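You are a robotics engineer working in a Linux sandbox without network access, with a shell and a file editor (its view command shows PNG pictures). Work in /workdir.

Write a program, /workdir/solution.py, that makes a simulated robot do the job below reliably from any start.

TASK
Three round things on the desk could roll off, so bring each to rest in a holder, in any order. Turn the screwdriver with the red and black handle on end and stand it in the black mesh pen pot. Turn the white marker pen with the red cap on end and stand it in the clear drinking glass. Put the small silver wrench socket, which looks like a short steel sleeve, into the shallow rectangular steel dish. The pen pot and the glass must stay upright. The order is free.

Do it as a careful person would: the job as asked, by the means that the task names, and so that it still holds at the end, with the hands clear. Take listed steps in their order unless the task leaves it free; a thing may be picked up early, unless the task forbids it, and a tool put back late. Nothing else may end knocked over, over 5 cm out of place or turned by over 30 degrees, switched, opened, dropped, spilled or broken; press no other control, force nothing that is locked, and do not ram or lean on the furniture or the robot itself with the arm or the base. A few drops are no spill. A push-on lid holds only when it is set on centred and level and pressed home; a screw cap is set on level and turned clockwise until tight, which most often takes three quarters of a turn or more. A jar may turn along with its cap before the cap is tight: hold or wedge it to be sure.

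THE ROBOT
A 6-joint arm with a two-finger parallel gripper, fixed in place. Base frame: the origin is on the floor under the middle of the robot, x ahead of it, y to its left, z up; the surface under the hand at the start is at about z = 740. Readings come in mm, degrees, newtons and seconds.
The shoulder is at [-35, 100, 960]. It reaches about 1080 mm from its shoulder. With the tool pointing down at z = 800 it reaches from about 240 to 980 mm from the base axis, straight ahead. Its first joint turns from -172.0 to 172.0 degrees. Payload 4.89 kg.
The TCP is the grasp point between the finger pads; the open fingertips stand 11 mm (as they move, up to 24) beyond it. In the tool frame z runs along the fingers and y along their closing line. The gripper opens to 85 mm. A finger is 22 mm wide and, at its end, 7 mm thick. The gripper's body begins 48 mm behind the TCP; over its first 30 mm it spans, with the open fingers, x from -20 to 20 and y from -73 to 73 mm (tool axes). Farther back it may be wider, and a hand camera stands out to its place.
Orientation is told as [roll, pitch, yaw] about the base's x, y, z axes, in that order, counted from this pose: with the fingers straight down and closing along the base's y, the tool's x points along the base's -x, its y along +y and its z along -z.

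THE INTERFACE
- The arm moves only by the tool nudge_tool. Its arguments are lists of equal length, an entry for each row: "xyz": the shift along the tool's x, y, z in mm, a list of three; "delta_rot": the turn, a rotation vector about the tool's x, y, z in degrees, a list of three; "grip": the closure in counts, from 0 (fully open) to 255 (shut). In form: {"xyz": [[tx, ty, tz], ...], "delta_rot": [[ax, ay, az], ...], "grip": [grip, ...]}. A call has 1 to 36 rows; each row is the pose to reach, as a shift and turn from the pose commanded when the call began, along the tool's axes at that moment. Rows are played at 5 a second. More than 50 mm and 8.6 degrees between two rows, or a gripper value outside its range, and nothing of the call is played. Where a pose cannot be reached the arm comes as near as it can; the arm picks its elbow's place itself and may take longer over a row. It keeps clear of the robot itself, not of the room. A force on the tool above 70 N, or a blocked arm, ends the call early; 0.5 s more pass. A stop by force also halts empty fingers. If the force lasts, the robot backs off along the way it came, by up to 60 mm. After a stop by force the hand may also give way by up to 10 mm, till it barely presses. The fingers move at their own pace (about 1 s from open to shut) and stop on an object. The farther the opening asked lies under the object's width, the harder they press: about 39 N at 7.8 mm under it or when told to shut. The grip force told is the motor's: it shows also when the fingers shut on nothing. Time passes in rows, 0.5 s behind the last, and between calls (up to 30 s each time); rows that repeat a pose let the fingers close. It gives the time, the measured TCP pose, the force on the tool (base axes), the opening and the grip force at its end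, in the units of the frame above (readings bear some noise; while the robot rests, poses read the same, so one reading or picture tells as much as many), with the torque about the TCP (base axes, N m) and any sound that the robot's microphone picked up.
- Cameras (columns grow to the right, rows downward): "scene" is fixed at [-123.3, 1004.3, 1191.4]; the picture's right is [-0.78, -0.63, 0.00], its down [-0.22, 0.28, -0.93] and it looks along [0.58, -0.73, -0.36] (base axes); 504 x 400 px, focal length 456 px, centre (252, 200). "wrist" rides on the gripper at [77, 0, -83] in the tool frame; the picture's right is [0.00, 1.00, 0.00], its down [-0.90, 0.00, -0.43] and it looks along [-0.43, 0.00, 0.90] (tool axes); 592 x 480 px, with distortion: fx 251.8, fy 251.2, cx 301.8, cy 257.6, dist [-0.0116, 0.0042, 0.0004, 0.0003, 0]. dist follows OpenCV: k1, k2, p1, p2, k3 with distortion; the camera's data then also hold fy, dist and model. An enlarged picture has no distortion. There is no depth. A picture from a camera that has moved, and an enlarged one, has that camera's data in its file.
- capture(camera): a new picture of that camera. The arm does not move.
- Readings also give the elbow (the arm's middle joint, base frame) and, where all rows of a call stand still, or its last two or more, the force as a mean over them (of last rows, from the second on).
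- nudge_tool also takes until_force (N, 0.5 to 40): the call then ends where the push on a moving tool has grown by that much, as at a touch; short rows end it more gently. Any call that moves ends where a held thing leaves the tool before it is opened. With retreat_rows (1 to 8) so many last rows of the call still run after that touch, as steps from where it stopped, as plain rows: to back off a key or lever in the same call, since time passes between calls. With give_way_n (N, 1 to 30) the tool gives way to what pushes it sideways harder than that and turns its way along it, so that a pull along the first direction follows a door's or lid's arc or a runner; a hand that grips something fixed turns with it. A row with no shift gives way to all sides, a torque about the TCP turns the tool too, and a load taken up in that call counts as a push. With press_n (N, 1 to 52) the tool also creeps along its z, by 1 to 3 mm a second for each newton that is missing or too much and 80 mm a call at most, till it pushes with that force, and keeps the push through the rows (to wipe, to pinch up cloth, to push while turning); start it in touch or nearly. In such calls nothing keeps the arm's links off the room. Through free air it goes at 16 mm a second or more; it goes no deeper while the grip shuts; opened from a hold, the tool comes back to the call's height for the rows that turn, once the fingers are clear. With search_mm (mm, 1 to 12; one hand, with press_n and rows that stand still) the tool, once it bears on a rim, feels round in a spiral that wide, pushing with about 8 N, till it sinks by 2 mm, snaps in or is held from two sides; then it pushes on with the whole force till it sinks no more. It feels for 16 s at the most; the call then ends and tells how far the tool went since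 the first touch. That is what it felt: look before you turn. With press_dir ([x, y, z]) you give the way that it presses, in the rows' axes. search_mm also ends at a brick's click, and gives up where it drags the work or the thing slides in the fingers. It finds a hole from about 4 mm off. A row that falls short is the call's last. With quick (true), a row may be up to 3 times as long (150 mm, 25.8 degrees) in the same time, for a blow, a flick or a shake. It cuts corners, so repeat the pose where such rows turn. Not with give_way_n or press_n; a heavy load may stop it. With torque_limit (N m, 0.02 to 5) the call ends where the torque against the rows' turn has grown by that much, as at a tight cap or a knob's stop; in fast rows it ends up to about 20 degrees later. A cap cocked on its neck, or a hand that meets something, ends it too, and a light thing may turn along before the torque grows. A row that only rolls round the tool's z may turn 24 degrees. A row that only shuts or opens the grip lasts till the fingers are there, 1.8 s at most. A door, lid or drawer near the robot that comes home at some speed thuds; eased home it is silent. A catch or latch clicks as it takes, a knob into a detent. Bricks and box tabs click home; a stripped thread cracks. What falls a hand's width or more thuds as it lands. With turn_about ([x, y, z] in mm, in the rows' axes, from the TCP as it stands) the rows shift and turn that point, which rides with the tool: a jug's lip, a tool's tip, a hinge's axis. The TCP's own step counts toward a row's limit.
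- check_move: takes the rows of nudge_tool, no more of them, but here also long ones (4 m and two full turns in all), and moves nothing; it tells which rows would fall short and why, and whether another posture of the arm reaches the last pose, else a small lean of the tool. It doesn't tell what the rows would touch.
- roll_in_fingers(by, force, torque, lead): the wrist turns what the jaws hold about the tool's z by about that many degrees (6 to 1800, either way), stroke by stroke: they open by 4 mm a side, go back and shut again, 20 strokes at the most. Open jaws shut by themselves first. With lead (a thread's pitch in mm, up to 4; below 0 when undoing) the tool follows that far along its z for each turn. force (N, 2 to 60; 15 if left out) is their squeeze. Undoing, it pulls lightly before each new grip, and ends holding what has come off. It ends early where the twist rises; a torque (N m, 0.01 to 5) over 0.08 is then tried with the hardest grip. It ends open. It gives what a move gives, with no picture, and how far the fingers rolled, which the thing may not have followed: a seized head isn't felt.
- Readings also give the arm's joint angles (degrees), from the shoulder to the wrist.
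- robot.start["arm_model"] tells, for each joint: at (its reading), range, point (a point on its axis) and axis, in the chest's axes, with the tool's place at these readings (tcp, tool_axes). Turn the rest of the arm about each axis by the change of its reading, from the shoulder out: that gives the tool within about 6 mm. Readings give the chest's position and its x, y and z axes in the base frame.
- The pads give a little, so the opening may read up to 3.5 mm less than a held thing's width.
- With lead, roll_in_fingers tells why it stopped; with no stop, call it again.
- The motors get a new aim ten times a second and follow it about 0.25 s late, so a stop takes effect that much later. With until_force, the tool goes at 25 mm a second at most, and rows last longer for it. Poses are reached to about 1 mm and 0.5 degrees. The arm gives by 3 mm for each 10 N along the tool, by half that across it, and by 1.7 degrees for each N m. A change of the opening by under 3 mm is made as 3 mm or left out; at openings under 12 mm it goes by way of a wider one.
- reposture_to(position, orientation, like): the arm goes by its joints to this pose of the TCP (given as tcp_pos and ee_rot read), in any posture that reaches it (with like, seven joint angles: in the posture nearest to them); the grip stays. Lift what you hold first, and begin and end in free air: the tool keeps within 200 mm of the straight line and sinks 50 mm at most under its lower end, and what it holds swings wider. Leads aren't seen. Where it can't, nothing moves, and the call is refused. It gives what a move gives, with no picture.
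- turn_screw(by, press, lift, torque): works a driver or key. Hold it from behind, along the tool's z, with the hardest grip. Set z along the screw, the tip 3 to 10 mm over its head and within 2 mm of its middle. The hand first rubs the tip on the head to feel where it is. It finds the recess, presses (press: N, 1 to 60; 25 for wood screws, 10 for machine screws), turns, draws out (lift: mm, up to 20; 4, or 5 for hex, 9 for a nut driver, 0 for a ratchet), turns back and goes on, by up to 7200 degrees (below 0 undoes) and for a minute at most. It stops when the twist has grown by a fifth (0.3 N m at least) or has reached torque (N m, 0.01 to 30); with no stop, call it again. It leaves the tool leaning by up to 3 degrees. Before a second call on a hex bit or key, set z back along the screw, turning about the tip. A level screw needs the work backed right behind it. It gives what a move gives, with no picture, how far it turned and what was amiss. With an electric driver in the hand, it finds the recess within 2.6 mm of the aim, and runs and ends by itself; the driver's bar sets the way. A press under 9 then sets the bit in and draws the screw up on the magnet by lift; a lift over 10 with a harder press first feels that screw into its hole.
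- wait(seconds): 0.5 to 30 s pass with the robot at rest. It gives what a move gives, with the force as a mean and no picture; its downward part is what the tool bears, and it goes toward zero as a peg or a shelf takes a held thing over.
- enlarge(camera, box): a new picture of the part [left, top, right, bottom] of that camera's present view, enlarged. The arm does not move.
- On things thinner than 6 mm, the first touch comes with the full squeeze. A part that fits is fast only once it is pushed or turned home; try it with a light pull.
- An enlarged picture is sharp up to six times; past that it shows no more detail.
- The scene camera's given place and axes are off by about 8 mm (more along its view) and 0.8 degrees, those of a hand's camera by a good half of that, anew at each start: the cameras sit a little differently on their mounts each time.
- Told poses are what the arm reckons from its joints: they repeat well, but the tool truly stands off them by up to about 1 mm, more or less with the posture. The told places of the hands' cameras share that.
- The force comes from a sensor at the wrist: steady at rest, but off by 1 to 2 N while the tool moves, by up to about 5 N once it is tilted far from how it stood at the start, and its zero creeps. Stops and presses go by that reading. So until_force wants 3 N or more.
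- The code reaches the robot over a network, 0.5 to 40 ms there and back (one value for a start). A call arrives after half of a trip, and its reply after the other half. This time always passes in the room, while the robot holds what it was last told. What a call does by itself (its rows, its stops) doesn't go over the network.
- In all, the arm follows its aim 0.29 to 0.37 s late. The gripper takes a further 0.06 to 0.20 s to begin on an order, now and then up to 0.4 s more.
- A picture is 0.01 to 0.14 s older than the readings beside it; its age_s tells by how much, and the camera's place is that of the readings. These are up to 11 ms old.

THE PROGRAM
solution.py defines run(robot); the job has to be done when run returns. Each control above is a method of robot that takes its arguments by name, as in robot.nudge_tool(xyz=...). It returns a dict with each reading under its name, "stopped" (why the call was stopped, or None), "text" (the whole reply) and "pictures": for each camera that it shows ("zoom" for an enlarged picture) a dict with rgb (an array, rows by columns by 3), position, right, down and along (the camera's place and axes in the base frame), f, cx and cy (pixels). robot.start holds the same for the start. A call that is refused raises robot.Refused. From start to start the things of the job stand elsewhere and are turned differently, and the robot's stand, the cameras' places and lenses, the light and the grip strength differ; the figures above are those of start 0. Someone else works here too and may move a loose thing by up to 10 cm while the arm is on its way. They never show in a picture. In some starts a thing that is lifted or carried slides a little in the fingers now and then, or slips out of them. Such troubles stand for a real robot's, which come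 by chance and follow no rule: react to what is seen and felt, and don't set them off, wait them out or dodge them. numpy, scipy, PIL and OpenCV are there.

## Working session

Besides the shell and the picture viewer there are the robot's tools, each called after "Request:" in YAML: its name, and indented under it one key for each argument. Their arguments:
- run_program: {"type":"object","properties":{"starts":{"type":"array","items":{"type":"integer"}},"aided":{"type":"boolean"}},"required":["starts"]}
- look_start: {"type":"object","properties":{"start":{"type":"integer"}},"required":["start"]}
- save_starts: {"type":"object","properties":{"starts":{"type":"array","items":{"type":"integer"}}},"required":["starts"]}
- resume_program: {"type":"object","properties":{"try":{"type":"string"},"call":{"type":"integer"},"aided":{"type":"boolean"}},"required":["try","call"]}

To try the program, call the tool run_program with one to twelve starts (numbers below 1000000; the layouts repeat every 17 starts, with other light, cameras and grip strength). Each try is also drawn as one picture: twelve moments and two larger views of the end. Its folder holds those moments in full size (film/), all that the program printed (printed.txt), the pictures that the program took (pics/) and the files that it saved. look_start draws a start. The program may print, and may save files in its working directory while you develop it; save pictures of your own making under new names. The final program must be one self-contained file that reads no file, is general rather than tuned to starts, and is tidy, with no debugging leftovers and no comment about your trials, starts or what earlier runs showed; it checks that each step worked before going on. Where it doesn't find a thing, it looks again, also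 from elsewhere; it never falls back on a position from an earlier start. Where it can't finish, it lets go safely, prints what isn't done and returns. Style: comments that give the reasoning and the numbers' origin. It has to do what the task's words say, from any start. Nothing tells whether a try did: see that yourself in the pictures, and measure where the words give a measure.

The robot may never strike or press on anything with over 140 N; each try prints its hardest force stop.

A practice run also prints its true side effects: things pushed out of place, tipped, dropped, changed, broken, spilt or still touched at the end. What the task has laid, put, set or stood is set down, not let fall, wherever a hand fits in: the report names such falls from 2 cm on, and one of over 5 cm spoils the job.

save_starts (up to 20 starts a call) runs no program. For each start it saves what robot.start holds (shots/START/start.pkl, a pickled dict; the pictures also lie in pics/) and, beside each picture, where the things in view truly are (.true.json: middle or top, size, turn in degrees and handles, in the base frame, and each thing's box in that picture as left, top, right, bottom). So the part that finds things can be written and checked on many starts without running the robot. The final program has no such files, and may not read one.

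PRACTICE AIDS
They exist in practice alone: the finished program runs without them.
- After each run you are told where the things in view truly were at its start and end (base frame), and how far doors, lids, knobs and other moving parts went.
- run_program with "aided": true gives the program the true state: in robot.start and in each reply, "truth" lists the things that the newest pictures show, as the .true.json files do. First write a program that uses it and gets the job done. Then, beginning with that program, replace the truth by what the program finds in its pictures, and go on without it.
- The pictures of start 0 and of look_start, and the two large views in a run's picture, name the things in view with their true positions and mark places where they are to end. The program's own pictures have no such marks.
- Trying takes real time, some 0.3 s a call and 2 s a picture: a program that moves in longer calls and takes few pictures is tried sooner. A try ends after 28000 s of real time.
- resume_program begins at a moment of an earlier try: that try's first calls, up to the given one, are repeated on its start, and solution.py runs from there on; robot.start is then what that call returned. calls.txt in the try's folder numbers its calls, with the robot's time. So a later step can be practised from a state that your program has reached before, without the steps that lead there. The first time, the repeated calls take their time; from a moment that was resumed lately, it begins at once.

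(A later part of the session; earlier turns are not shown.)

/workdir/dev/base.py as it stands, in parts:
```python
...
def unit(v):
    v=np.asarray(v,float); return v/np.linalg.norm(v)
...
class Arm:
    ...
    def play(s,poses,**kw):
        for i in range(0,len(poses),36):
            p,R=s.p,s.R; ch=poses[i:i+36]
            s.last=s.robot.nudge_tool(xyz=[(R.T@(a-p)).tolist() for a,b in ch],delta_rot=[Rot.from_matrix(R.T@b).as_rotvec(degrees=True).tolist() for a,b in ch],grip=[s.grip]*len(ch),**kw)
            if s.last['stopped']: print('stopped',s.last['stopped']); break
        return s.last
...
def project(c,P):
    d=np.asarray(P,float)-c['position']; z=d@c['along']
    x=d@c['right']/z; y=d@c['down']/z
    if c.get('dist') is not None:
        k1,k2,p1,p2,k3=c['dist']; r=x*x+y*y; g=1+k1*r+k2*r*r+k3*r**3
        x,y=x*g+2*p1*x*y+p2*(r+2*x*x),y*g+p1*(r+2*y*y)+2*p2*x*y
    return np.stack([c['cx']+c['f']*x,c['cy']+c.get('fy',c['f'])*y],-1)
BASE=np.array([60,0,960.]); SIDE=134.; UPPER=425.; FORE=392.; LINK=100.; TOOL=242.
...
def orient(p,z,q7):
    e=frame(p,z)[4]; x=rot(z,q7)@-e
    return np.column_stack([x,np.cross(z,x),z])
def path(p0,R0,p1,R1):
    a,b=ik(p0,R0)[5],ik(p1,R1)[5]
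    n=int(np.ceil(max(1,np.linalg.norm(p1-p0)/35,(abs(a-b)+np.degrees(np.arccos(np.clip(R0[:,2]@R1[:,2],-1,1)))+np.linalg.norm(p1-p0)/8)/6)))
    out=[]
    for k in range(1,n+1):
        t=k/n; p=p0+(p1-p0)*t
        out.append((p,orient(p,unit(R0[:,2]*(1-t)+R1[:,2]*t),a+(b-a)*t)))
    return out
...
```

View /workdir/pics/h.png

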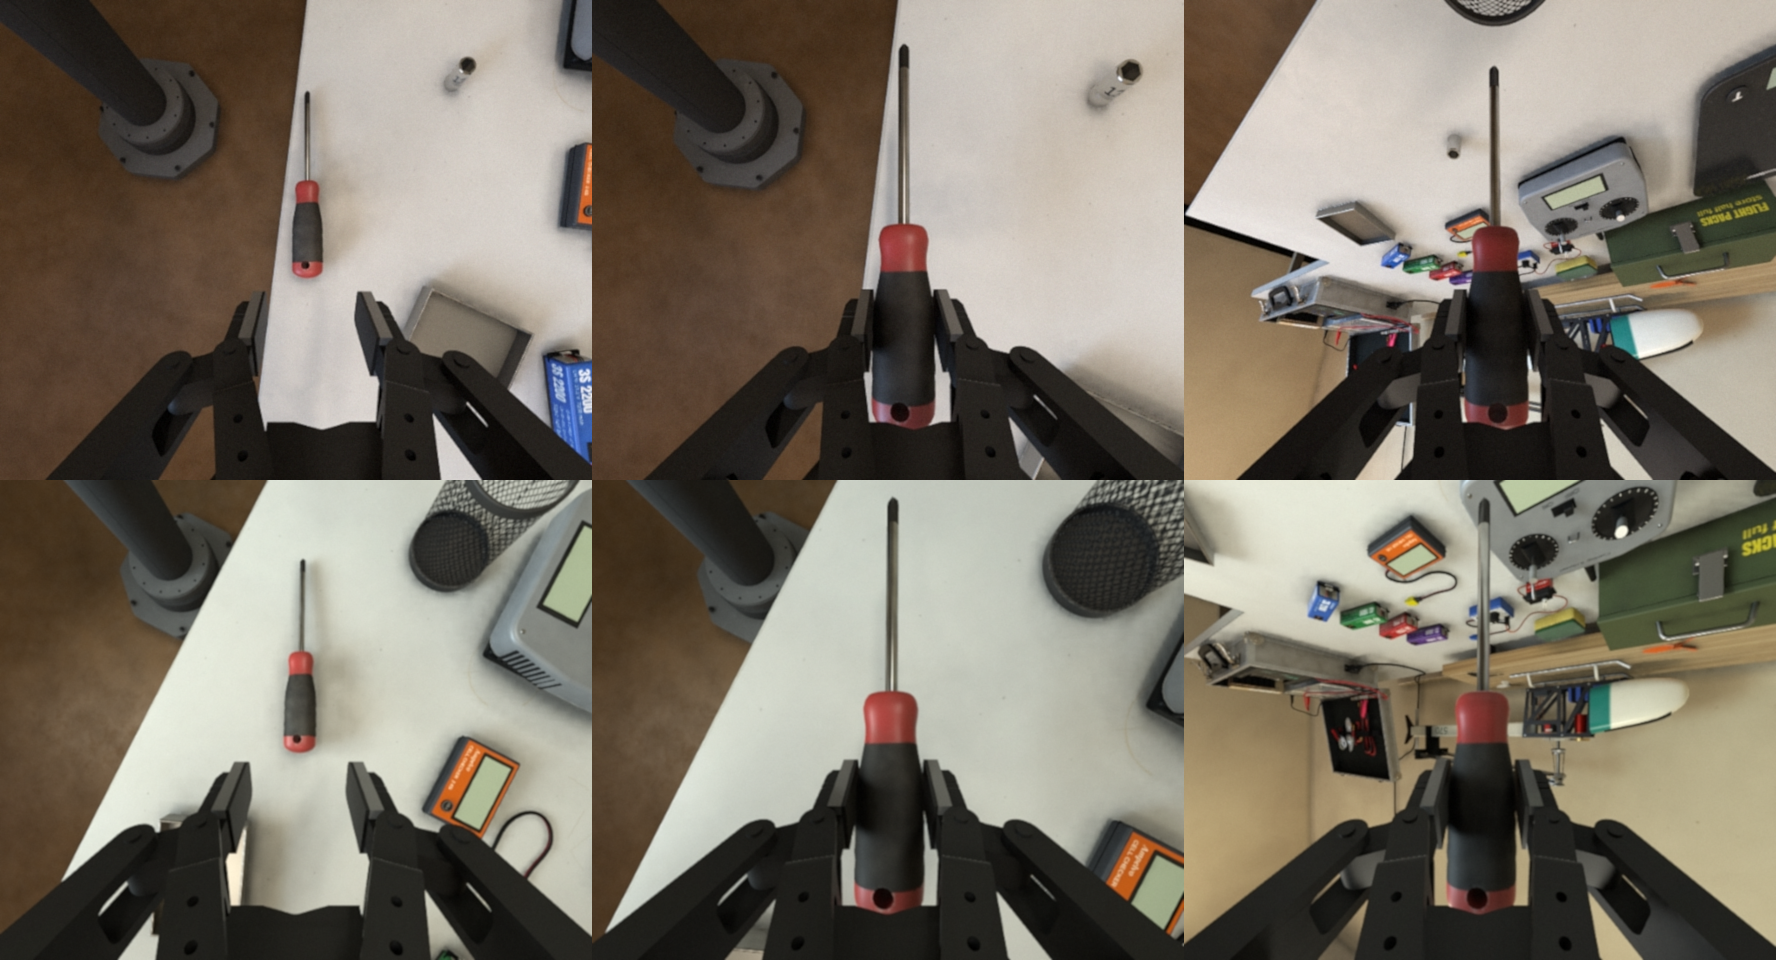

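```bash
cd /workdir
cat dev/base.py > solution.py; cat >> solution.py <<'E'
def run(robot):
    a=Arm(robot); out=[]; rng=np.random.default_rng(int(robot.start['pictures']['scene']['f']*10))
    def go(p,R): return a.play(path(a.p,a.R,np.array(p,float),R))
    T={t['name']:t for t in robot.start['truth']}
    def keep(tag,r,k):
        T.update({t['name']:t for t in r['truth']})
        c=dict(r['pictures'][k]); c['rgb']=cv2.imencode('.png',c['rgb'])[1]
        out.append(dict(tag=tag,p=a.p,R=a.R,w=a.last['grip_width'],cam=c,truth=r['truth'])); return r['pictures'][k]
    keep('start',robot.start,'wrist')
    views=[(az,620,18,90) for az in (-8,13,34,55,76)]+[(az,780,-10,-90) for az in (92,71,50,29,8)]
    for az,r,t,q7 in views:
        u=np.array([np.cos(np.radians(az)),np.sin(np.radians(az)),0]); p=np.array([60,0,1010.])+u*r
        go(p,orient(p,-Z*np.cos(np.radians(t))+u*np.sin(np.radians(t)),q7)); keep('survey',robot.capture(camera='wrist'),'wrist')
    for n,rad in [('steel parts dish',100),('cross screwdriver',130),('socket',45),('pen pot',80),('tumbler',80),('marker pen',100)]:
        c=np.array(T[n]['centre'],float); u=unit((c-BASE)*[1,1,0]); z=unit(-Z+u*.25)
        p=c-u*50; p[2]=900 if 'p' not in n and 'tum' not in n else 930
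        go(p,orient(p,z,rng.uniform(-100,100)))
        w=keep('near '+n,robot.capture(camera='wrist'),'wrist'); c=np.array(T[n]['centre'],float)
        u=project(w,c); h=rad*w['f']/((c-w['position'])@w['along'])
        keep('zoom '+n,robot.enlarge(camera='wrist',box=[max(0,int(u[0]-h)),max(0,int(u[1]-h)),min(592,int(u[0]+h)),min(480,int(u[1]+h))]),'zoom')
    pickle.dump(out,open('out.pkl','wb'))
E
cp solution.py dev/collect.py
```

```text
(no output)
```

Request:
run_program:
  starts: [16]
  aided: true

```text
start 16: the program ran to its end; ended at 59 s after 39 calls; force stops 0; side effects: none; picture: runs/006_start16/film.png
truly, at the start (base frame, mm): cross screwdriver middle [762.0, 395.0, 755.0], turned -41.0 degrees; pen pot middle [631.0, 276.0, 789.0], turned -89.0 degrees; marker pen middle [303.0, 704.0, 749.0], turned -154.0 degrees; tumbler middle [319.0, 576.0, 786.0], turned -133.0 degrees; socket middle [897.0, 221.0, 754.0], turned -43.0 degrees; steel parts dish middle [925.0, 102.0, 750.0], turned -65.0 degrees
truly, at the end (base frame, mm): cross screwdriver middle [762.0, 395.0, 755.0], turned -41.0 degrees; pen pot middle [631.0, 276.0, 789.0], turned -89.0 degrees; marker pen middle [303.0, 704.0, 749.0], turned -154.0 degrees; tumbler middle [319.0, 576.0, 786.0], turned -133.0 degrees; steel parts dish middle [925.0, 102.0, 750.0], turned -65.0 degrees; nut driver middle [518.0, 875.0, 755.0], turned 45.0 degrees; kitchen scale tare button middle [632.0, 611.0, 759.0], slid to -0.0 (shut 0.0, open 2.0); kitchen scale middle [654.0, 711.0, 749.0], turned -45.0 degrees
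truly, parts that move: checker step key slides from 0 (shut) to 2 (open) mm: -0 at the start, -0 to -0 on the way, -0 at the end; kitchen scale tare button slides from 0 (shut) to 2 (open) mm: -0 at the start, -0 to -0 on the way, -0 at the end; throttle stick turns from -26 (shut) to 26 (open) degrees: -26 at the start, -26 to -26 on the way, -26 at the end; elevator stick turns from 0 (shut) to 26 (open) degrees: 0 at the start, 0 to 0 on the way, 0 at the end; rudder gimbal turns from 0 (shut) to 26 (open) degrees: 0 at the start, 0 to 0 on the way, 0 at the end; aileron gimbal turns from 0 (shut) to 26 (open) degrees: 0 at the start, 0 to 0 on the way, 0 at the end; transmitter power switch slides from 0 (shut) to 10 (open) mm: 0 at the start, 0 to 0 on the way, 0 at the end; motor hold switch turns from -18 (shut) to 18 (open) degrees: 18 at the start, 18 to 18 on the way, 18 at the end
```

```bash
cd /workdir; cat > dev/data.py <<'E'
import pickle,glob,cv2,numpy as np
def load(d):
    o=pickle.load(open(d+'/out.pkl','rb'))
    for e in o: e['cam']['rgb']=cv2.imdecode(e['cam']['rgb'],1)
    return o
def sheet(ims,n,path,scale=1):
    h=max(i.shape[0] for i in ims); w=max(i.shape[1] for i in ims)
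    S=np.zeros((h*((len(ims)+n-1)//n),w*n,3),np.uint8)
    for k,i in enumerate(ims):
        if i.ndim==2: i=np.dstack([i]*3)
        S[k//n*h:k//n*h+i.shape[0],k%n*w:k%n*w+i.shape[1]]=i
    if scale!=1: S=cv2.resize(S,None,fx=scale,fy=scale,interpolation=cv2.INTER_AREA)
    cv2.imwrite(path,S[...,::-1])
E
python3 -c "
import sys;sys.path.insert(0,'dev')
from data import *
o=load(sorted(glob.glob('runs/*_start16'))[-1])
sheet([e['cam']['rgb'] for e in o if e['tag']=='survey'],5,'pics/s.png',.65)"
```

```text
(no output)
```

View /workdir/pics/s.png

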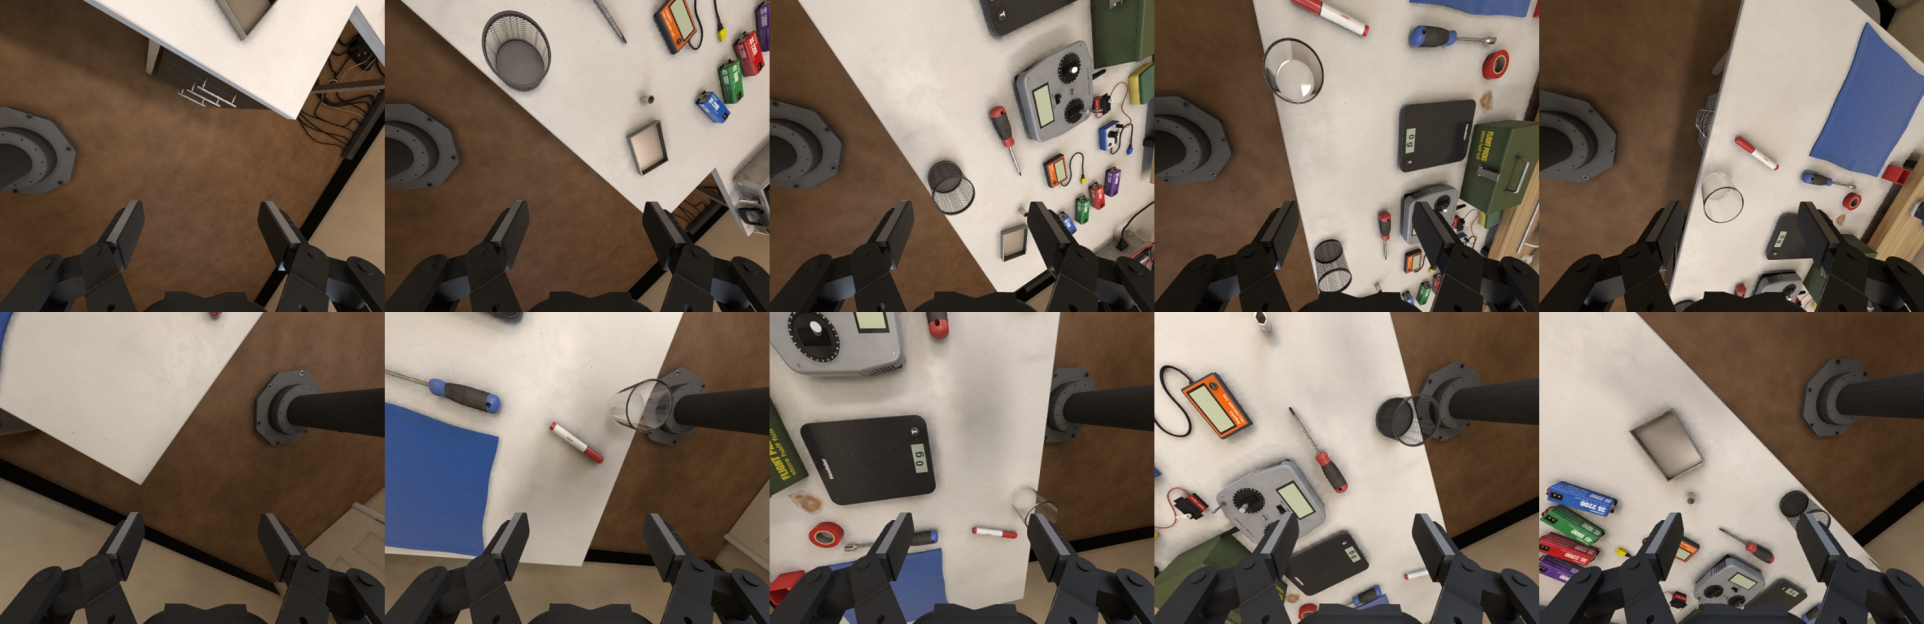

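```bash
cd /workdir; sed -i 's/(-8,13,34,55,76)/(5,25,45,65,85)/; s/(92,71,50,29,8)/(75,55,35,15,-5)/; s/(az,620,18,90)/(az,640,15,90)/' dev/collect.py; cp dev/collect.py solution.py
```

```text
(no output)
```

Request:
run_program:
  starts: [17,18,19,20,21,22,23,24,25]
  aided: true

```text
start 17: the program ran to its end; ended at 55 s after 39 calls; force stops 0; side effects: none; picture: runs/007_start17/film.png
truly, at the start (base frame, mm): cross screwdriver middle [842.0, 315.0, 755.0], turned -23.0 degrees; pen pot middle [553.0, 386.0, 789.0], turned -15.0 degrees; marker pen middle [298.0, 610.0, 749.0], turned 143.0 degrees; tumbler middle [470.0, 472.0, 786.0], turned -144.0 degrees; socket middle [794.0, 193.0, 754.0], turned -18.0 degrees; steel parts dish middle [964.0, 168.0, 750.0], turned -150.0 degrees
truly, at the end (base frame, mm): cross screwdriver middle [842.0, 315.0, 755.0], turned -23.0 degrees; pen pot middle [553.0, 386.0, 789.0], turned -15.0 degrees; marker pen middle [298.0, 610.0, 749.0], turned 143.0 degrees; tumbler middle [470.0, 472.0, 786.0], turned -144.0 degrees; socket middle [794.0, 193.0, 754.0], turned -18.0 degrees; steel parts dish middle [964.0, 168.0, 750.0], turned -150.0 degrees; kitchen scale tare button middle [597.0, 646.0, 759.0], slid to -0.0 (shut 0.0, open 2.0); kitchen scale middle [619.0, 746.0, 749.0], turned -45.0 degrees; nut driver middle [483.0, 910.0, 755.0], turned 45.0 degrees
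truly, parts that move: aileron gimbal turns from 0 (shut) to 26 (open) degrees: 0 at the start, 0 to 0 on the way, 0 at the end; rudder gimbal turns from 0 (shut) to 26 (open) degrees: 0 at the start, 0 to 0 on the way, 0 at the end; checker step key slides from 0 (shut) to 2 (open) mm: -0 at the start, -0 to -0 on the way, -0 at the end; kitchen scale tare button slides from 0 (shut) to 2 (open) mm: -0 at the start, -0 to -0 on the way, -0 at the end; transmitter power switch slides from 0 (shut) to 10 (open) mm: 0 at the start, 0 to 0 on the way, 0 at the end; throttle stick turns from -26 (shut) to 26 (open) degrees: -26 at the start, -26 to -26 on the way, -26 at the end; elevator stick turns from 0 (shut) to 26 (open) degrees: 0 at the start, 0 to 0 on the way, 0 at the end; motor hold switch turns from -18 (shut) to 18 (open) degrees: 18 at the start, 18 to 18 on the way, 18 at the end

start 18: the program ran to its end; ended at 58 s after 39 calls; force stops 0; side effects: none; picture: runs/007_start18/film.png
truly, at the start (base frame, mm): cross screwdriver middle [902.0, 250.0, 755.0], turned -49.0 degrees; pen pot middle [569.0, 333.0, 789.0], turned 21.0 degrees; marker pen middle [419.0, 628.0, 749.0], turned 64.0 degrees; tumbler middle [482.0, 491.0, 786.0], turned 48.0 degrees; socket middle [651.0, 488.0, 754.0], turned -116.0 degrees; steel parts dish middle [857.0, 143.0, 750.0], turned -12.0 degrees
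truly, at the end (base frame, mm): cross screwdriver middle [902.0, 250.0, 755.0], turned -49.0 degrees; pen pot middle [569.0, 333.0, 789.0], turned 21.0 degrees; marker pen middle [419.0, 628.0, 749.0], turned 64.0 degrees; tumbler middle [482.0, 491.0, 786.0], turned 48.0 degrees; socket middle [651.0, 488.0, 754.0], turned -116.0 degrees; steel parts dish middle [857.0, 143.0, 750.0], turned -12.0 degrees; kitchen scale tare button middle [597.0, 646.0, 759.0], slid to -0.0 (shut 0.0, open 2.0); kitchen scale middle [619.0, 746.0, 749.0], turned -45.0 degrees; throttle stick middle [757.0, 612.0, 806.0], turned to -26.0 degrees (shut -26.0, open 26.0); nut driver middle [483.0, 910.0, 755.0], turned 45.0 degrees; transmitter power switch middle [769.0, 564.0, 790.0], slid to 0.0 (shut 0.0, open 10.0); rudder gimbal middle [767.0, 622.0, 777.0], turned to 0.0 degrees (shut 0.0, open 26.0); radio transmitter middle [802.0, 589.0, 768.0], turned -45.0 degrees; steel box latch middle [788.0, 760.0, 817.0], turned to -0.0 degrees (shut 0.0, open 110.0)
truly, parts that move: transmitter power switch slides from 0 (shut) to 10 (open) mm: 0 at the start, 0 to 0 on the way, 0 at the end; elevator stick turns from 0 (shut) to 26 (open) degrees: 0 at the start, 0 to 0 on the way, 0 at the end; throttle stick turns from -26 (shut) to 26 (open) degrees: -26 at the start, -26 to -26 on the way, -26 at the end; aileron gimbal turns from 0 (shut) to 26 (open) degrees: 0 at the start, 0 to 0 on the way, 0 at the end; motor hold switch turns from -18 (shut) to 18 (open) degrees: 18 at the start, 18 to 18 on the way, 18 at the end; rudder gimbal turns from 0 (shut) to 26 (open) degrees: 0 at the start, 0 to 0 on the way, 0 at the end; checker step key slides from 0 (shut) to 2 (open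) mm: -0 at the start, -0 to -0 on the way, -0 at the end; kitchen scale tare button slides from 0 (shut) to 2 (open) mm: -0 at the start, -0 to -0 on the way, -0 at the end

start 19: the program ran to its end; ended at 56 s after 39 calls; force stops 0; side effects: none; picture: runs/007_start19/film.png
truly, at the start (base frame, mm): cross screwdriver middle [785.0, 248.0, 755.0], turned -69.0 degrees; pen pot middle [498.0, 472.0, 789.0], turned 99.0 degrees; marker pen middle [132.0, 764.0, 749.0], turned -136.0 degrees; tumbler middle [303.0, 567.0, 786.0], turned -38.0 degrees; socket middle [561.0, 406.0, 754.0], turned -10.0 degrees; steel parts dish middle [628.0, 339.0, 750.0], turned -119.0 degrees
truly, at the end (base frame, mm): cross screwdriver middle [785.0, 248.0, 755.0], turned -69.0 degrees; pen pot middle [498.0, 472.0, 789.0], turned 99.0 degrees; marker pen middle [132.0, 764.0, 749.0], turned -136.0 degrees; tumbler middle [303.0, 567.0, 786.0], turned -38.0 degrees; socket middle [561.0, 406.0, 754.0], turned -10.0 degrees; steel parts dish middle [628.0, 339.0, 750.0], turned -119.0 degrees; nut driver middle [412.0, 910.0, 755.0], turned 45.0 degrees; kitchen scale tare button middle [526.0, 647.0, 759.0], slid to -0.0 (shut 0.0, open 2.0)
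truly, parts that move: checker step key slides from 0 (shut) to 2 (open) mm: -0 at the start, -0 to -0 on the way, -0 at the end; elevator stick turns from 0 (shut) to 26 (open) degrees: 0 at the start, 0 to 0 on the way, 0 at the end; aileron gimbal turns from 0 (shut) to 26 (open) degrees: 0 at the start, 0 to 0 on the way, 0 at the end; throttle stick turns from -26 (shut) to 26 (open) degrees: -26 at the start, -26 to -26 on the way, -26 at the end; rudder gimbal turns from 0 (shut) to 26 (open) degrees: 0 at the start, 0 to 0 on the way, 0 at the end; steel box latch turns from 0 (shut) to 110 (open) degrees: -0 at the start, -0 to -0 on the way, -0 at the end; transmitter power switch slides from 0 (shut) to 10 (open) mm: 0 at the start, 0 to 0 on the way, 0 at the end; kitchen scale tare button slides from 0 (shut) to 2 (open) mm: -0 at the start, -0 to -0 on the way, -0 at the end

start 20: the program ran to its end; ended at 52 s after 39 calls; force stops 0; side effects: none; picture: runs/007_start20/film.png
truly, at the start (base frame, mm): cross screwdriver middle [557.0, 283.0, 755.0], turned -136.0 degrees; pen pot middle [514.0, 419.0, 789.0], turned -56.0 degrees; marker pen middle [252.0, 645.0, 749.0], turned 104.0 degrees; tumbler middle [394.0, 578.0, 786.0], turned -10.0 degrees; socket middle [387.0, 328.0, 754.0], turned 40.0 degrees; steel parts dish middle [761.0, 95.0, 750.0], turned 145.0 degrees; kitchen scale tare button middle [526.0, 576.0, 759.0], slid to -0.0 (shut 0.0, open 2.0)
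truly, at the end (base frame, mm): cross screwdriver middle [557.0, 283.0, 755.0], turned -136.0 degrees; pen pot middle [514.0, 419.0, 789.0], turned -56.0 degrees; marker pen middle [252.0, 645.0, 749.0], turned 104.0 degrees; tumbler middle [394.0, 578.0, 786.0], turned -10.0 degrees; socket middle [387.0, 328.0, 754.0], turned 40.0 degrees; steel parts dish middle [761.0, 95.0, 750.0], turned 145.0 degrees; kitchen scale tare button middle [526.0, 576.0, 759.0], slid to -0.0 (shut 0.0, open 2.0); nut driver middle [412.0, 839.0, 755.0], turned 45.0 degrees; kitchen scale middle [548.0, 675.0, 749.0], turned -45.0 degrees
truly, parts that move: kitchen scale tare button slides from 0 (shut) to 2 (open) mm: -0 at the start, -0 to -0 on the way, -0 at the end; elevator stick turns from 0 (shut) to 26 (open) degrees: 0 at the start, 0 to 0 on the way, 0 at the end; transmitter power switch slides from 0 (shut) to 10 (open) mm: 0 at the start, 0 to 0 on the way, 0 at the end; aileron gimbal turns from 0 (shut) to 26 (open) degrees: 0 at the start, 0 to 0 on the way, 0 at the end; throttle stick turns from -26 (shut) to 26 (open) degrees: -26 at the start, -26 to -26 on the way, -26 at the end; motor hold switch turns from -18 (shut) to 18 (open) degrees: 18 at the start, 18 to 18 on the way, 18 at the end; rudder gimbal turns from 0 (shut) to 26 (open) degrees: 0 at the start, 0 to 0 on the way, 0 at the end; checker step key slides from 0 (shut) to 2 (open) mm: -0 at the start, -0 to -0 on the way, -0 at the end

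start 21: the program ran to its end; ended at 66 s after 39 calls; force stops 0; side effects: none; picture: runs/007_start21/film.png
truly, at the start (base frame, mm): cross screwdriver middle [877.0, 143.0, 755.0], turned 154.0 degrees; pen pot middle [409.0, 388.0, 789.0], turned -142.0 degrees; marker pen middle [309.0, 581.0, 749.0], turned 152.0 degrees; tumbler middle [510.0, 293.0, 786.0], turned 106.0 degrees; socket middle [635.0, 320.0, 754.0], turned -132.0 degrees; steel parts dish middle [749.0, 46.0, 750.0], turned 67.0 degrees
truly, at the end (base frame, mm): cross screwdriver middle [877.0, 143.0, 755.0], turned 154.0 degrees; pen pot middle [409.0, 388.0, 789.0], turned -142.0 degrees; marker pen middle [309.0, 581.0, 749.0], turned 152.0 degrees; tumbler middle [510.0, 293.0, 786.0], turned 106.0 degrees; socket middle [635.0, 320.0, 754.0], turned -132.0 degrees; steel parts dish middle [749.0, 46.0, 750.0], turned 67.0 degrees; kitchen scale tare button middle [561.0, 540.0, 759.0], slid to -0.0 (shut 0.0, open 2.0); kitchen scale middle [583.0, 640.0, 749.0], turned -45.0 degrees; nut driver middle [447.0, 804.0, 755.0], turned 45.0 degrees
truly, parts that move: checker step key slides from 0 (shut) to 2 (open) mm: -0 at the start, -0 to -0 on the way, -0 at the end; elevator stick turns from 0 (shut) to 26 (open) degrees: 0 at the start, 0 to 0 on the way, 0 at the end; throttle stick turns from -26 (shut) to 26 (open) degrees: -26 at the start, -26 to -26 on the way, -26 at the end; aileron gimbal turns from 0 (shut) to 26 (open) degrees: 0 at the start, 0 to 0 on the way, 0 at the end; rudder gimbal turns from 0 (shut) to 26 (open) degrees: 0 at the start, 0 to 0 on the way, 0 at the end; motor hold switch turns from -18 (shut) to 18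 (open) degrees: 18 at the start, 18 to 18 on the way, 18 at the end; kitchen scale tare button slides from 0 (shut) to 2 (open) mm: -0 at the start, -0 to -0 on the way, -0 at the end; transmitter power switch slides from 0 (shut) to 10 (open) mm: 0 at the start, 0 to 0 on the way, 0 at the end

start 22: the program ran to its end; ended at 59 s after 39 calls; force stops 0; side effects: none; picture: runs/007_start22/film.png
truly, at the start (base frame, mm): cross screwdriver middle [619.0, 236.0, 755.0], turned -137.0 degrees; pen pot middle [582.0, 364.0, 789.0], turned 96.0 degrees; marker pen middle [277.0, 612.0, 749.0], turned 105.0 degrees; tumbler middle [385.0, 529.0, 786.0], turned -169.0 degrees; socket middle [513.0, 457.0, 754.0], turned -26.0 degrees; steel parts dish middle [695.0, 73.0, 750.0], turned 49.0 degrees; kitchen scale tare button middle [526.0, 576.0, 759.0], slid to -0.0 (shut 0.0, open 2.0); transmitter power switch middle [698.0, 493.0, 790.0], slid to 0.0 (shut 0.0, open 10.0); throttle stick middle [687.0, 541.0, 806.0], turned to -26.0 degrees (shut -26.0, open 26.0); elevator stick middle [763.0, 484.0, 810.0], turned to 0.0 degrees (shut 0.0, open 26.0); radio transmitter middle [731.0, 519.0, 768.0], turned -45.0 degrees; rudder gimbal middle [697.0, 551.0, 777.0], turned to 0.0 degrees (shut 0.0, open 26.0); aileron gimbal middle [763.0, 484.0, 777.0], turned to 0.0 degrees (shut 0.0, open 26.0)
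truly, at the end (base frame, mm): cross screwdriver middle [619.0, 236.0, 755.0], turned -137.0 degrees; pen pot middle [582.0, 364.0, 789.0], turned 96.0 degrees; marker pen middle [277.0, 612.0, 749.0], turned 105.0 degrees; tumbler middle [385.0, 529.0, 786.0], turned -169.0 degrees; socket middle [513.0, 457.0, 754.0], turned -26.0 degrees; steel parts dish middle [695.0, 73.0, 750.0], turned 49.0 degrees; kitchen scale tare button middle [526.0, 576.0, 759.0], slid to -0.0 (shut 0.0, open 2.0); kitchen scale middle [548.0, 675.0, 749.0], turned -45.0 degrees; nut driver middle [412.0, 839.0, 755.0], turned 45.0 degrees; throttle stick middle [687.0, 541.0, 806.0], turned to -26.0 degrees (shut -26.0, open 26.0)
truly, parts that move: kitchen scale tare button slides from 0 (shut) to 2 (open) mm: -0 at the start, -0 to -0 on the way, -0 at the end; transmitter power switch slides from 0 (shut) to 10 (open) mm: 0 at the start, 0 to 0 on the way, 0 at the end; throttle stick turns from -26 (shut) to 26 (open) degrees: -26 at the start, -26 to -26 on the way, -26 at the end; elevator stick turns from 0 (shut) to 26 (open) degrees: 0 at the start, 0 to 0 on the way, 0 at the end; rudder gimbal turns from 0 (shut) to 26 (open) degrees: 0 at the start, 0 to 0 on the way, 0 at the end; aileron gimbal turns from 0 (shut) to 26 (open) degrees: 0 at the start, 0 to 0 on the way, 0 at the end; checker step key slides from 0 (shut) to 2 (open) mm: -0 at the start, -0 to -0 on the way, -0 at the end; motor hold switch turns from -18 (shut) to 18 (open) degrees: 18 at the start, 18 to 18 on the way, 18 at the end

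start 23: the program ran to its end; ended at 57 s after 39 calls; force stops 0; side effects: none; picture: runs/007_start23/film.png
truly, at the start (base frame, mm): cross screwdriver middle [753.0, 258.0, 755.0], turned -75.0 degrees; pen pot middle [482.0, 291.0, 789.0], turned -46.0 degrees; marker pen middle [203.0, 667.0, 749.0], turned -32.0 degrees; tumbler middle [426.0, 540.0, 786.0], turned 20.0 degrees; socket middle [693.0, 35.0, 754.0], turned -55.0 degrees; steel parts dish middle [635.0, 141.0, 750.0], turned 109.0 degrees
truly, at the end (base frame, mm): cross screwdriver middle [753.0, 258.0, 755.0], turned -75.0 degrees; pen pot middle [482.0, 291.0, 789.0], turned -46.0 degrees; marker pen middle [203.0, 667.0, 749.0], turned -32.0 degrees; tumbler middle [426.0, 540.0, 786.0], turned 20.0 degrees; socket middle [693.0, 35.0, 754.0], turned -55.0 degrees; steel parts dish middle [635.0, 141.0, 750.0], turned 109.0 degrees; nut driver middle [412.0, 839.0, 755.0], turned 45.0 degrees; kitchen scale tare button middle [526.0, 576.0, 759.0], slid to -0.0 (shut 0.0, open 2.0); kitchen scale middle [548.0, 675.0, 749.0], turned -45.0 degrees
truly, parts that move: checker step key slides from 0 (shut) to 2 (open) mm: -0 at the start, -0 to -0 on the way, -0 at the end; elevator stick turns from 0 (shut) to 26 (open) degrees: 0 at the start, 0 to 0 on the way, 0 at the end; aileron gimbal turns from 0 (shut) to 26 (open) degrees: 0 at the start, 0 to 0 on the way, 0 at the end; throttle stick turns from -26 (shut) to 26 (open) degrees: -26 at the start, -26 to -26 on the way, -26 at the end; motor hold switch turns from -18 (shut) to 18 (open) degrees: 18 at the start, 18 to 18 on the way, 18 at the end; rudder gimbal turns from 0 (shut) to 26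 (open) degrees: 0 at the start, 0 to 0 on the way, 0 at the end; kitchen scale tare button slides from 0 (shut) to 2 (open) mm: -0 at the start, -0 to -0 on the way, -0 at the end; transmitter power switch slides from 0 (shut) to 10 (open) mm: 0 at the start, 0 to 0 on the way, 0 at the end

start 24: the program ran to its end; ended at 61 s after 40 calls; force stops 0; side effects: none; picture: runs/007_start24/film.png
truly, at the start (base frame, mm): cross screwdriver middle [886.0, 177.0, 755.0], turned 46.0 degrees; pen pot middle [619.0, 427.0, 789.0], turned 57.0 degrees; marker pen middle [399.0, 549.0, 749.0], turned 127.0 degrees; tumbler middle [528.0, 579.0, 786.0], turned 0.0 degrees; socket middle [575.0, 503.0, 754.0], turned 146.0 degrees; steel parts dish middle [762.0, 347.0, 750.0], turned 93.0 degrees
truly, at the end (base frame, mm): cross screwdriver middle [886.0, 177.0, 755.0], turned 46.0 degrees; pen pot middle [641.0, 474.0, 789.0], turned 57.0 degrees; marker pen middle [399.0, 549.0, 749.0], turned 127.0 degrees; tumbler middle [528.0, 579.0, 786.0], turned 0.0 degrees; socket middle [575.0, 503.0, 754.0], turned 146.0 degrees; steel parts dish middle [762.0, 347.0, 750.0], turned 93.0 degrees; kitchen scale tare button middle [597.0, 646.0, 759.0], slid to -0.0 (shut 0.0, open 2.0); kitchen scale middle [619.0, 746.0, 749.0], turned -45.0 degrees; throttle stick middle [757.0, 612.0, 806.0], turned to -26.0 degrees (shut -26.0, open 26.0); transmitter power switch middle [769.0, 564.0, 790.0], slid to 0.0 (shut 0.0, open 10.0); rudder gimbal middle [767.0, 622.0, 777.0], turned to 0.0 degrees (shut 0.0, open 26.0); radio transmitter middle [802.0, 589.0, 768.0], turned -45.0 degrees
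truly, parts that move: checker step key slides from 0 (shut) to 2 (open) mm: -0 at the start, -0 to -0 on the way, -0 at the end; elevator stick turns from 0 (shut) to 26 (open) degrees: 0 at the start, 0 to 0 on the way, 0 at the end; throttle stick turns from -26 (shut) to 26 (open) degrees: -26 at the start, -26 to -26 on the way, -26 at the end; aileron gimbal turns from 0 (shut) to 26 (open) degrees: 0 at the start, 0 to 0 on the way, 0 at the end; motor hold switch turns from -18 (shut) to 18 (open) degrees: 18 at the start, 18 to 18 on the way, 18 at the end; rudder gimbal turns from 0 (shut) to 26 (open) degrees: 0 at the start, 0 to 0 on the way, 0 at the end; kitchen scale tare button slides from 0 (shut) to 2 (open) mm: -0 at the start, -0 to -0 on the way, -0 at the end; transmitter power switch slides from 0 (shut) to 10 (open) mm: 0 at the start, 0 to 0 on the way, 0 at the end

start 25: the program ran to its end; ended at 63 s after 39 calls; force stops 0; side effects: none; picture: runs/007_start25/film.png
truly, at the start (base frame, mm): cross screwdriver middle [656.0, 279.0, 755.0], turned 162.0 degrees; pen pot middle [599.0, 461.0, 789.0], turned -40.0 degrees; marker pen middle [232.0, 789.0, 749.0], turned 88.0 degrees; tumbler middle [350.0, 611.0, 786.0], turned 130.0 degrees; socket middle [440.0, 473.0, 754.0], turned -163.0 degrees; steel parts dish middle [846.0, 110.0, 750.0], turned 157.0 degrees
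truly, at the end (base frame, mm): cross screwdriver middle [656.0, 279.0, 755.0], turned 162.0 degrees; pen pot middle [599.0, 461.0, 789.0], turned -40.0 degrees; marker pen middle [232.0, 789.0, 749.0], turned 88.0 degrees; tumbler middle [350.0, 611.0, 786.0], turned 130.0 degrees; socket middle [440.0, 473.0, 754.0], turned -163.0 degrees; steel parts dish middle [846.0, 110.0, 750.0], turned 157.0 degrees; nut driver middle [412.0, 910.0, 755.0], turned 45.0 degrees; kitchen scale tare button middle [526.0, 647.0, 759.0], slid to -0.0 (shut 0.0, open 2.0); kitchen scale middle [548.0, 746.0, 749.0], turned -45.0 degrees; top parts cabinet drawer middle [229.0, 795.0, 526.0], slid to 0.0 (shut 0.0, open 315.0); microfibre cloth middle [298.0, 1096.0, 743.0], its own corners [[61.0, 1099.0, 744.0], [288.0, 869.0, 743.0], [523.0, 1091.0, 744.0], [295.0, 1321.0, 743.0]], 100% lying open; insulating tape middle [546.0, 970.0, 749.0], turned -45.0 degrees
truly, parts that move: aileron gimbal turns from 0 (shut) to 26 (open) degrees: 0 at the start, 0 to 0 on the way, 0 at the end; rudder gimbal turns from 0 (shut) to 26 (open) degrees: 0 at the start, 0 to 0 on the way, 0 at the end; checker step key slides from 0 (shut) to 2 (open) mm: -0 at the start, -0 to -0 on the way, -0 at the end; steel box latch turns from 0 (shut) to 110 (open) degrees: -0 at the start, -0 to -0 on the way, -0 at the end; transmitter power switch slides from 0 (shut) to 10 (open) mm: 0 at the start, 0 to 0 on the way, 0 at the end; throttle stick turns from -26 (shut) to 26 (open) degrees: -26 at the start, -26 to -26 on the way, -26 at the end; kitchen scale tare button slides from 0 (shut) to 2 (open) mm: -0 at the start, -0 to -0 on the way, -0 at the end; elevator stick turns from 0 (shut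) to 26 (open) degrees: 0 at the start, 0 to 0 on the way, 0 at the end
```

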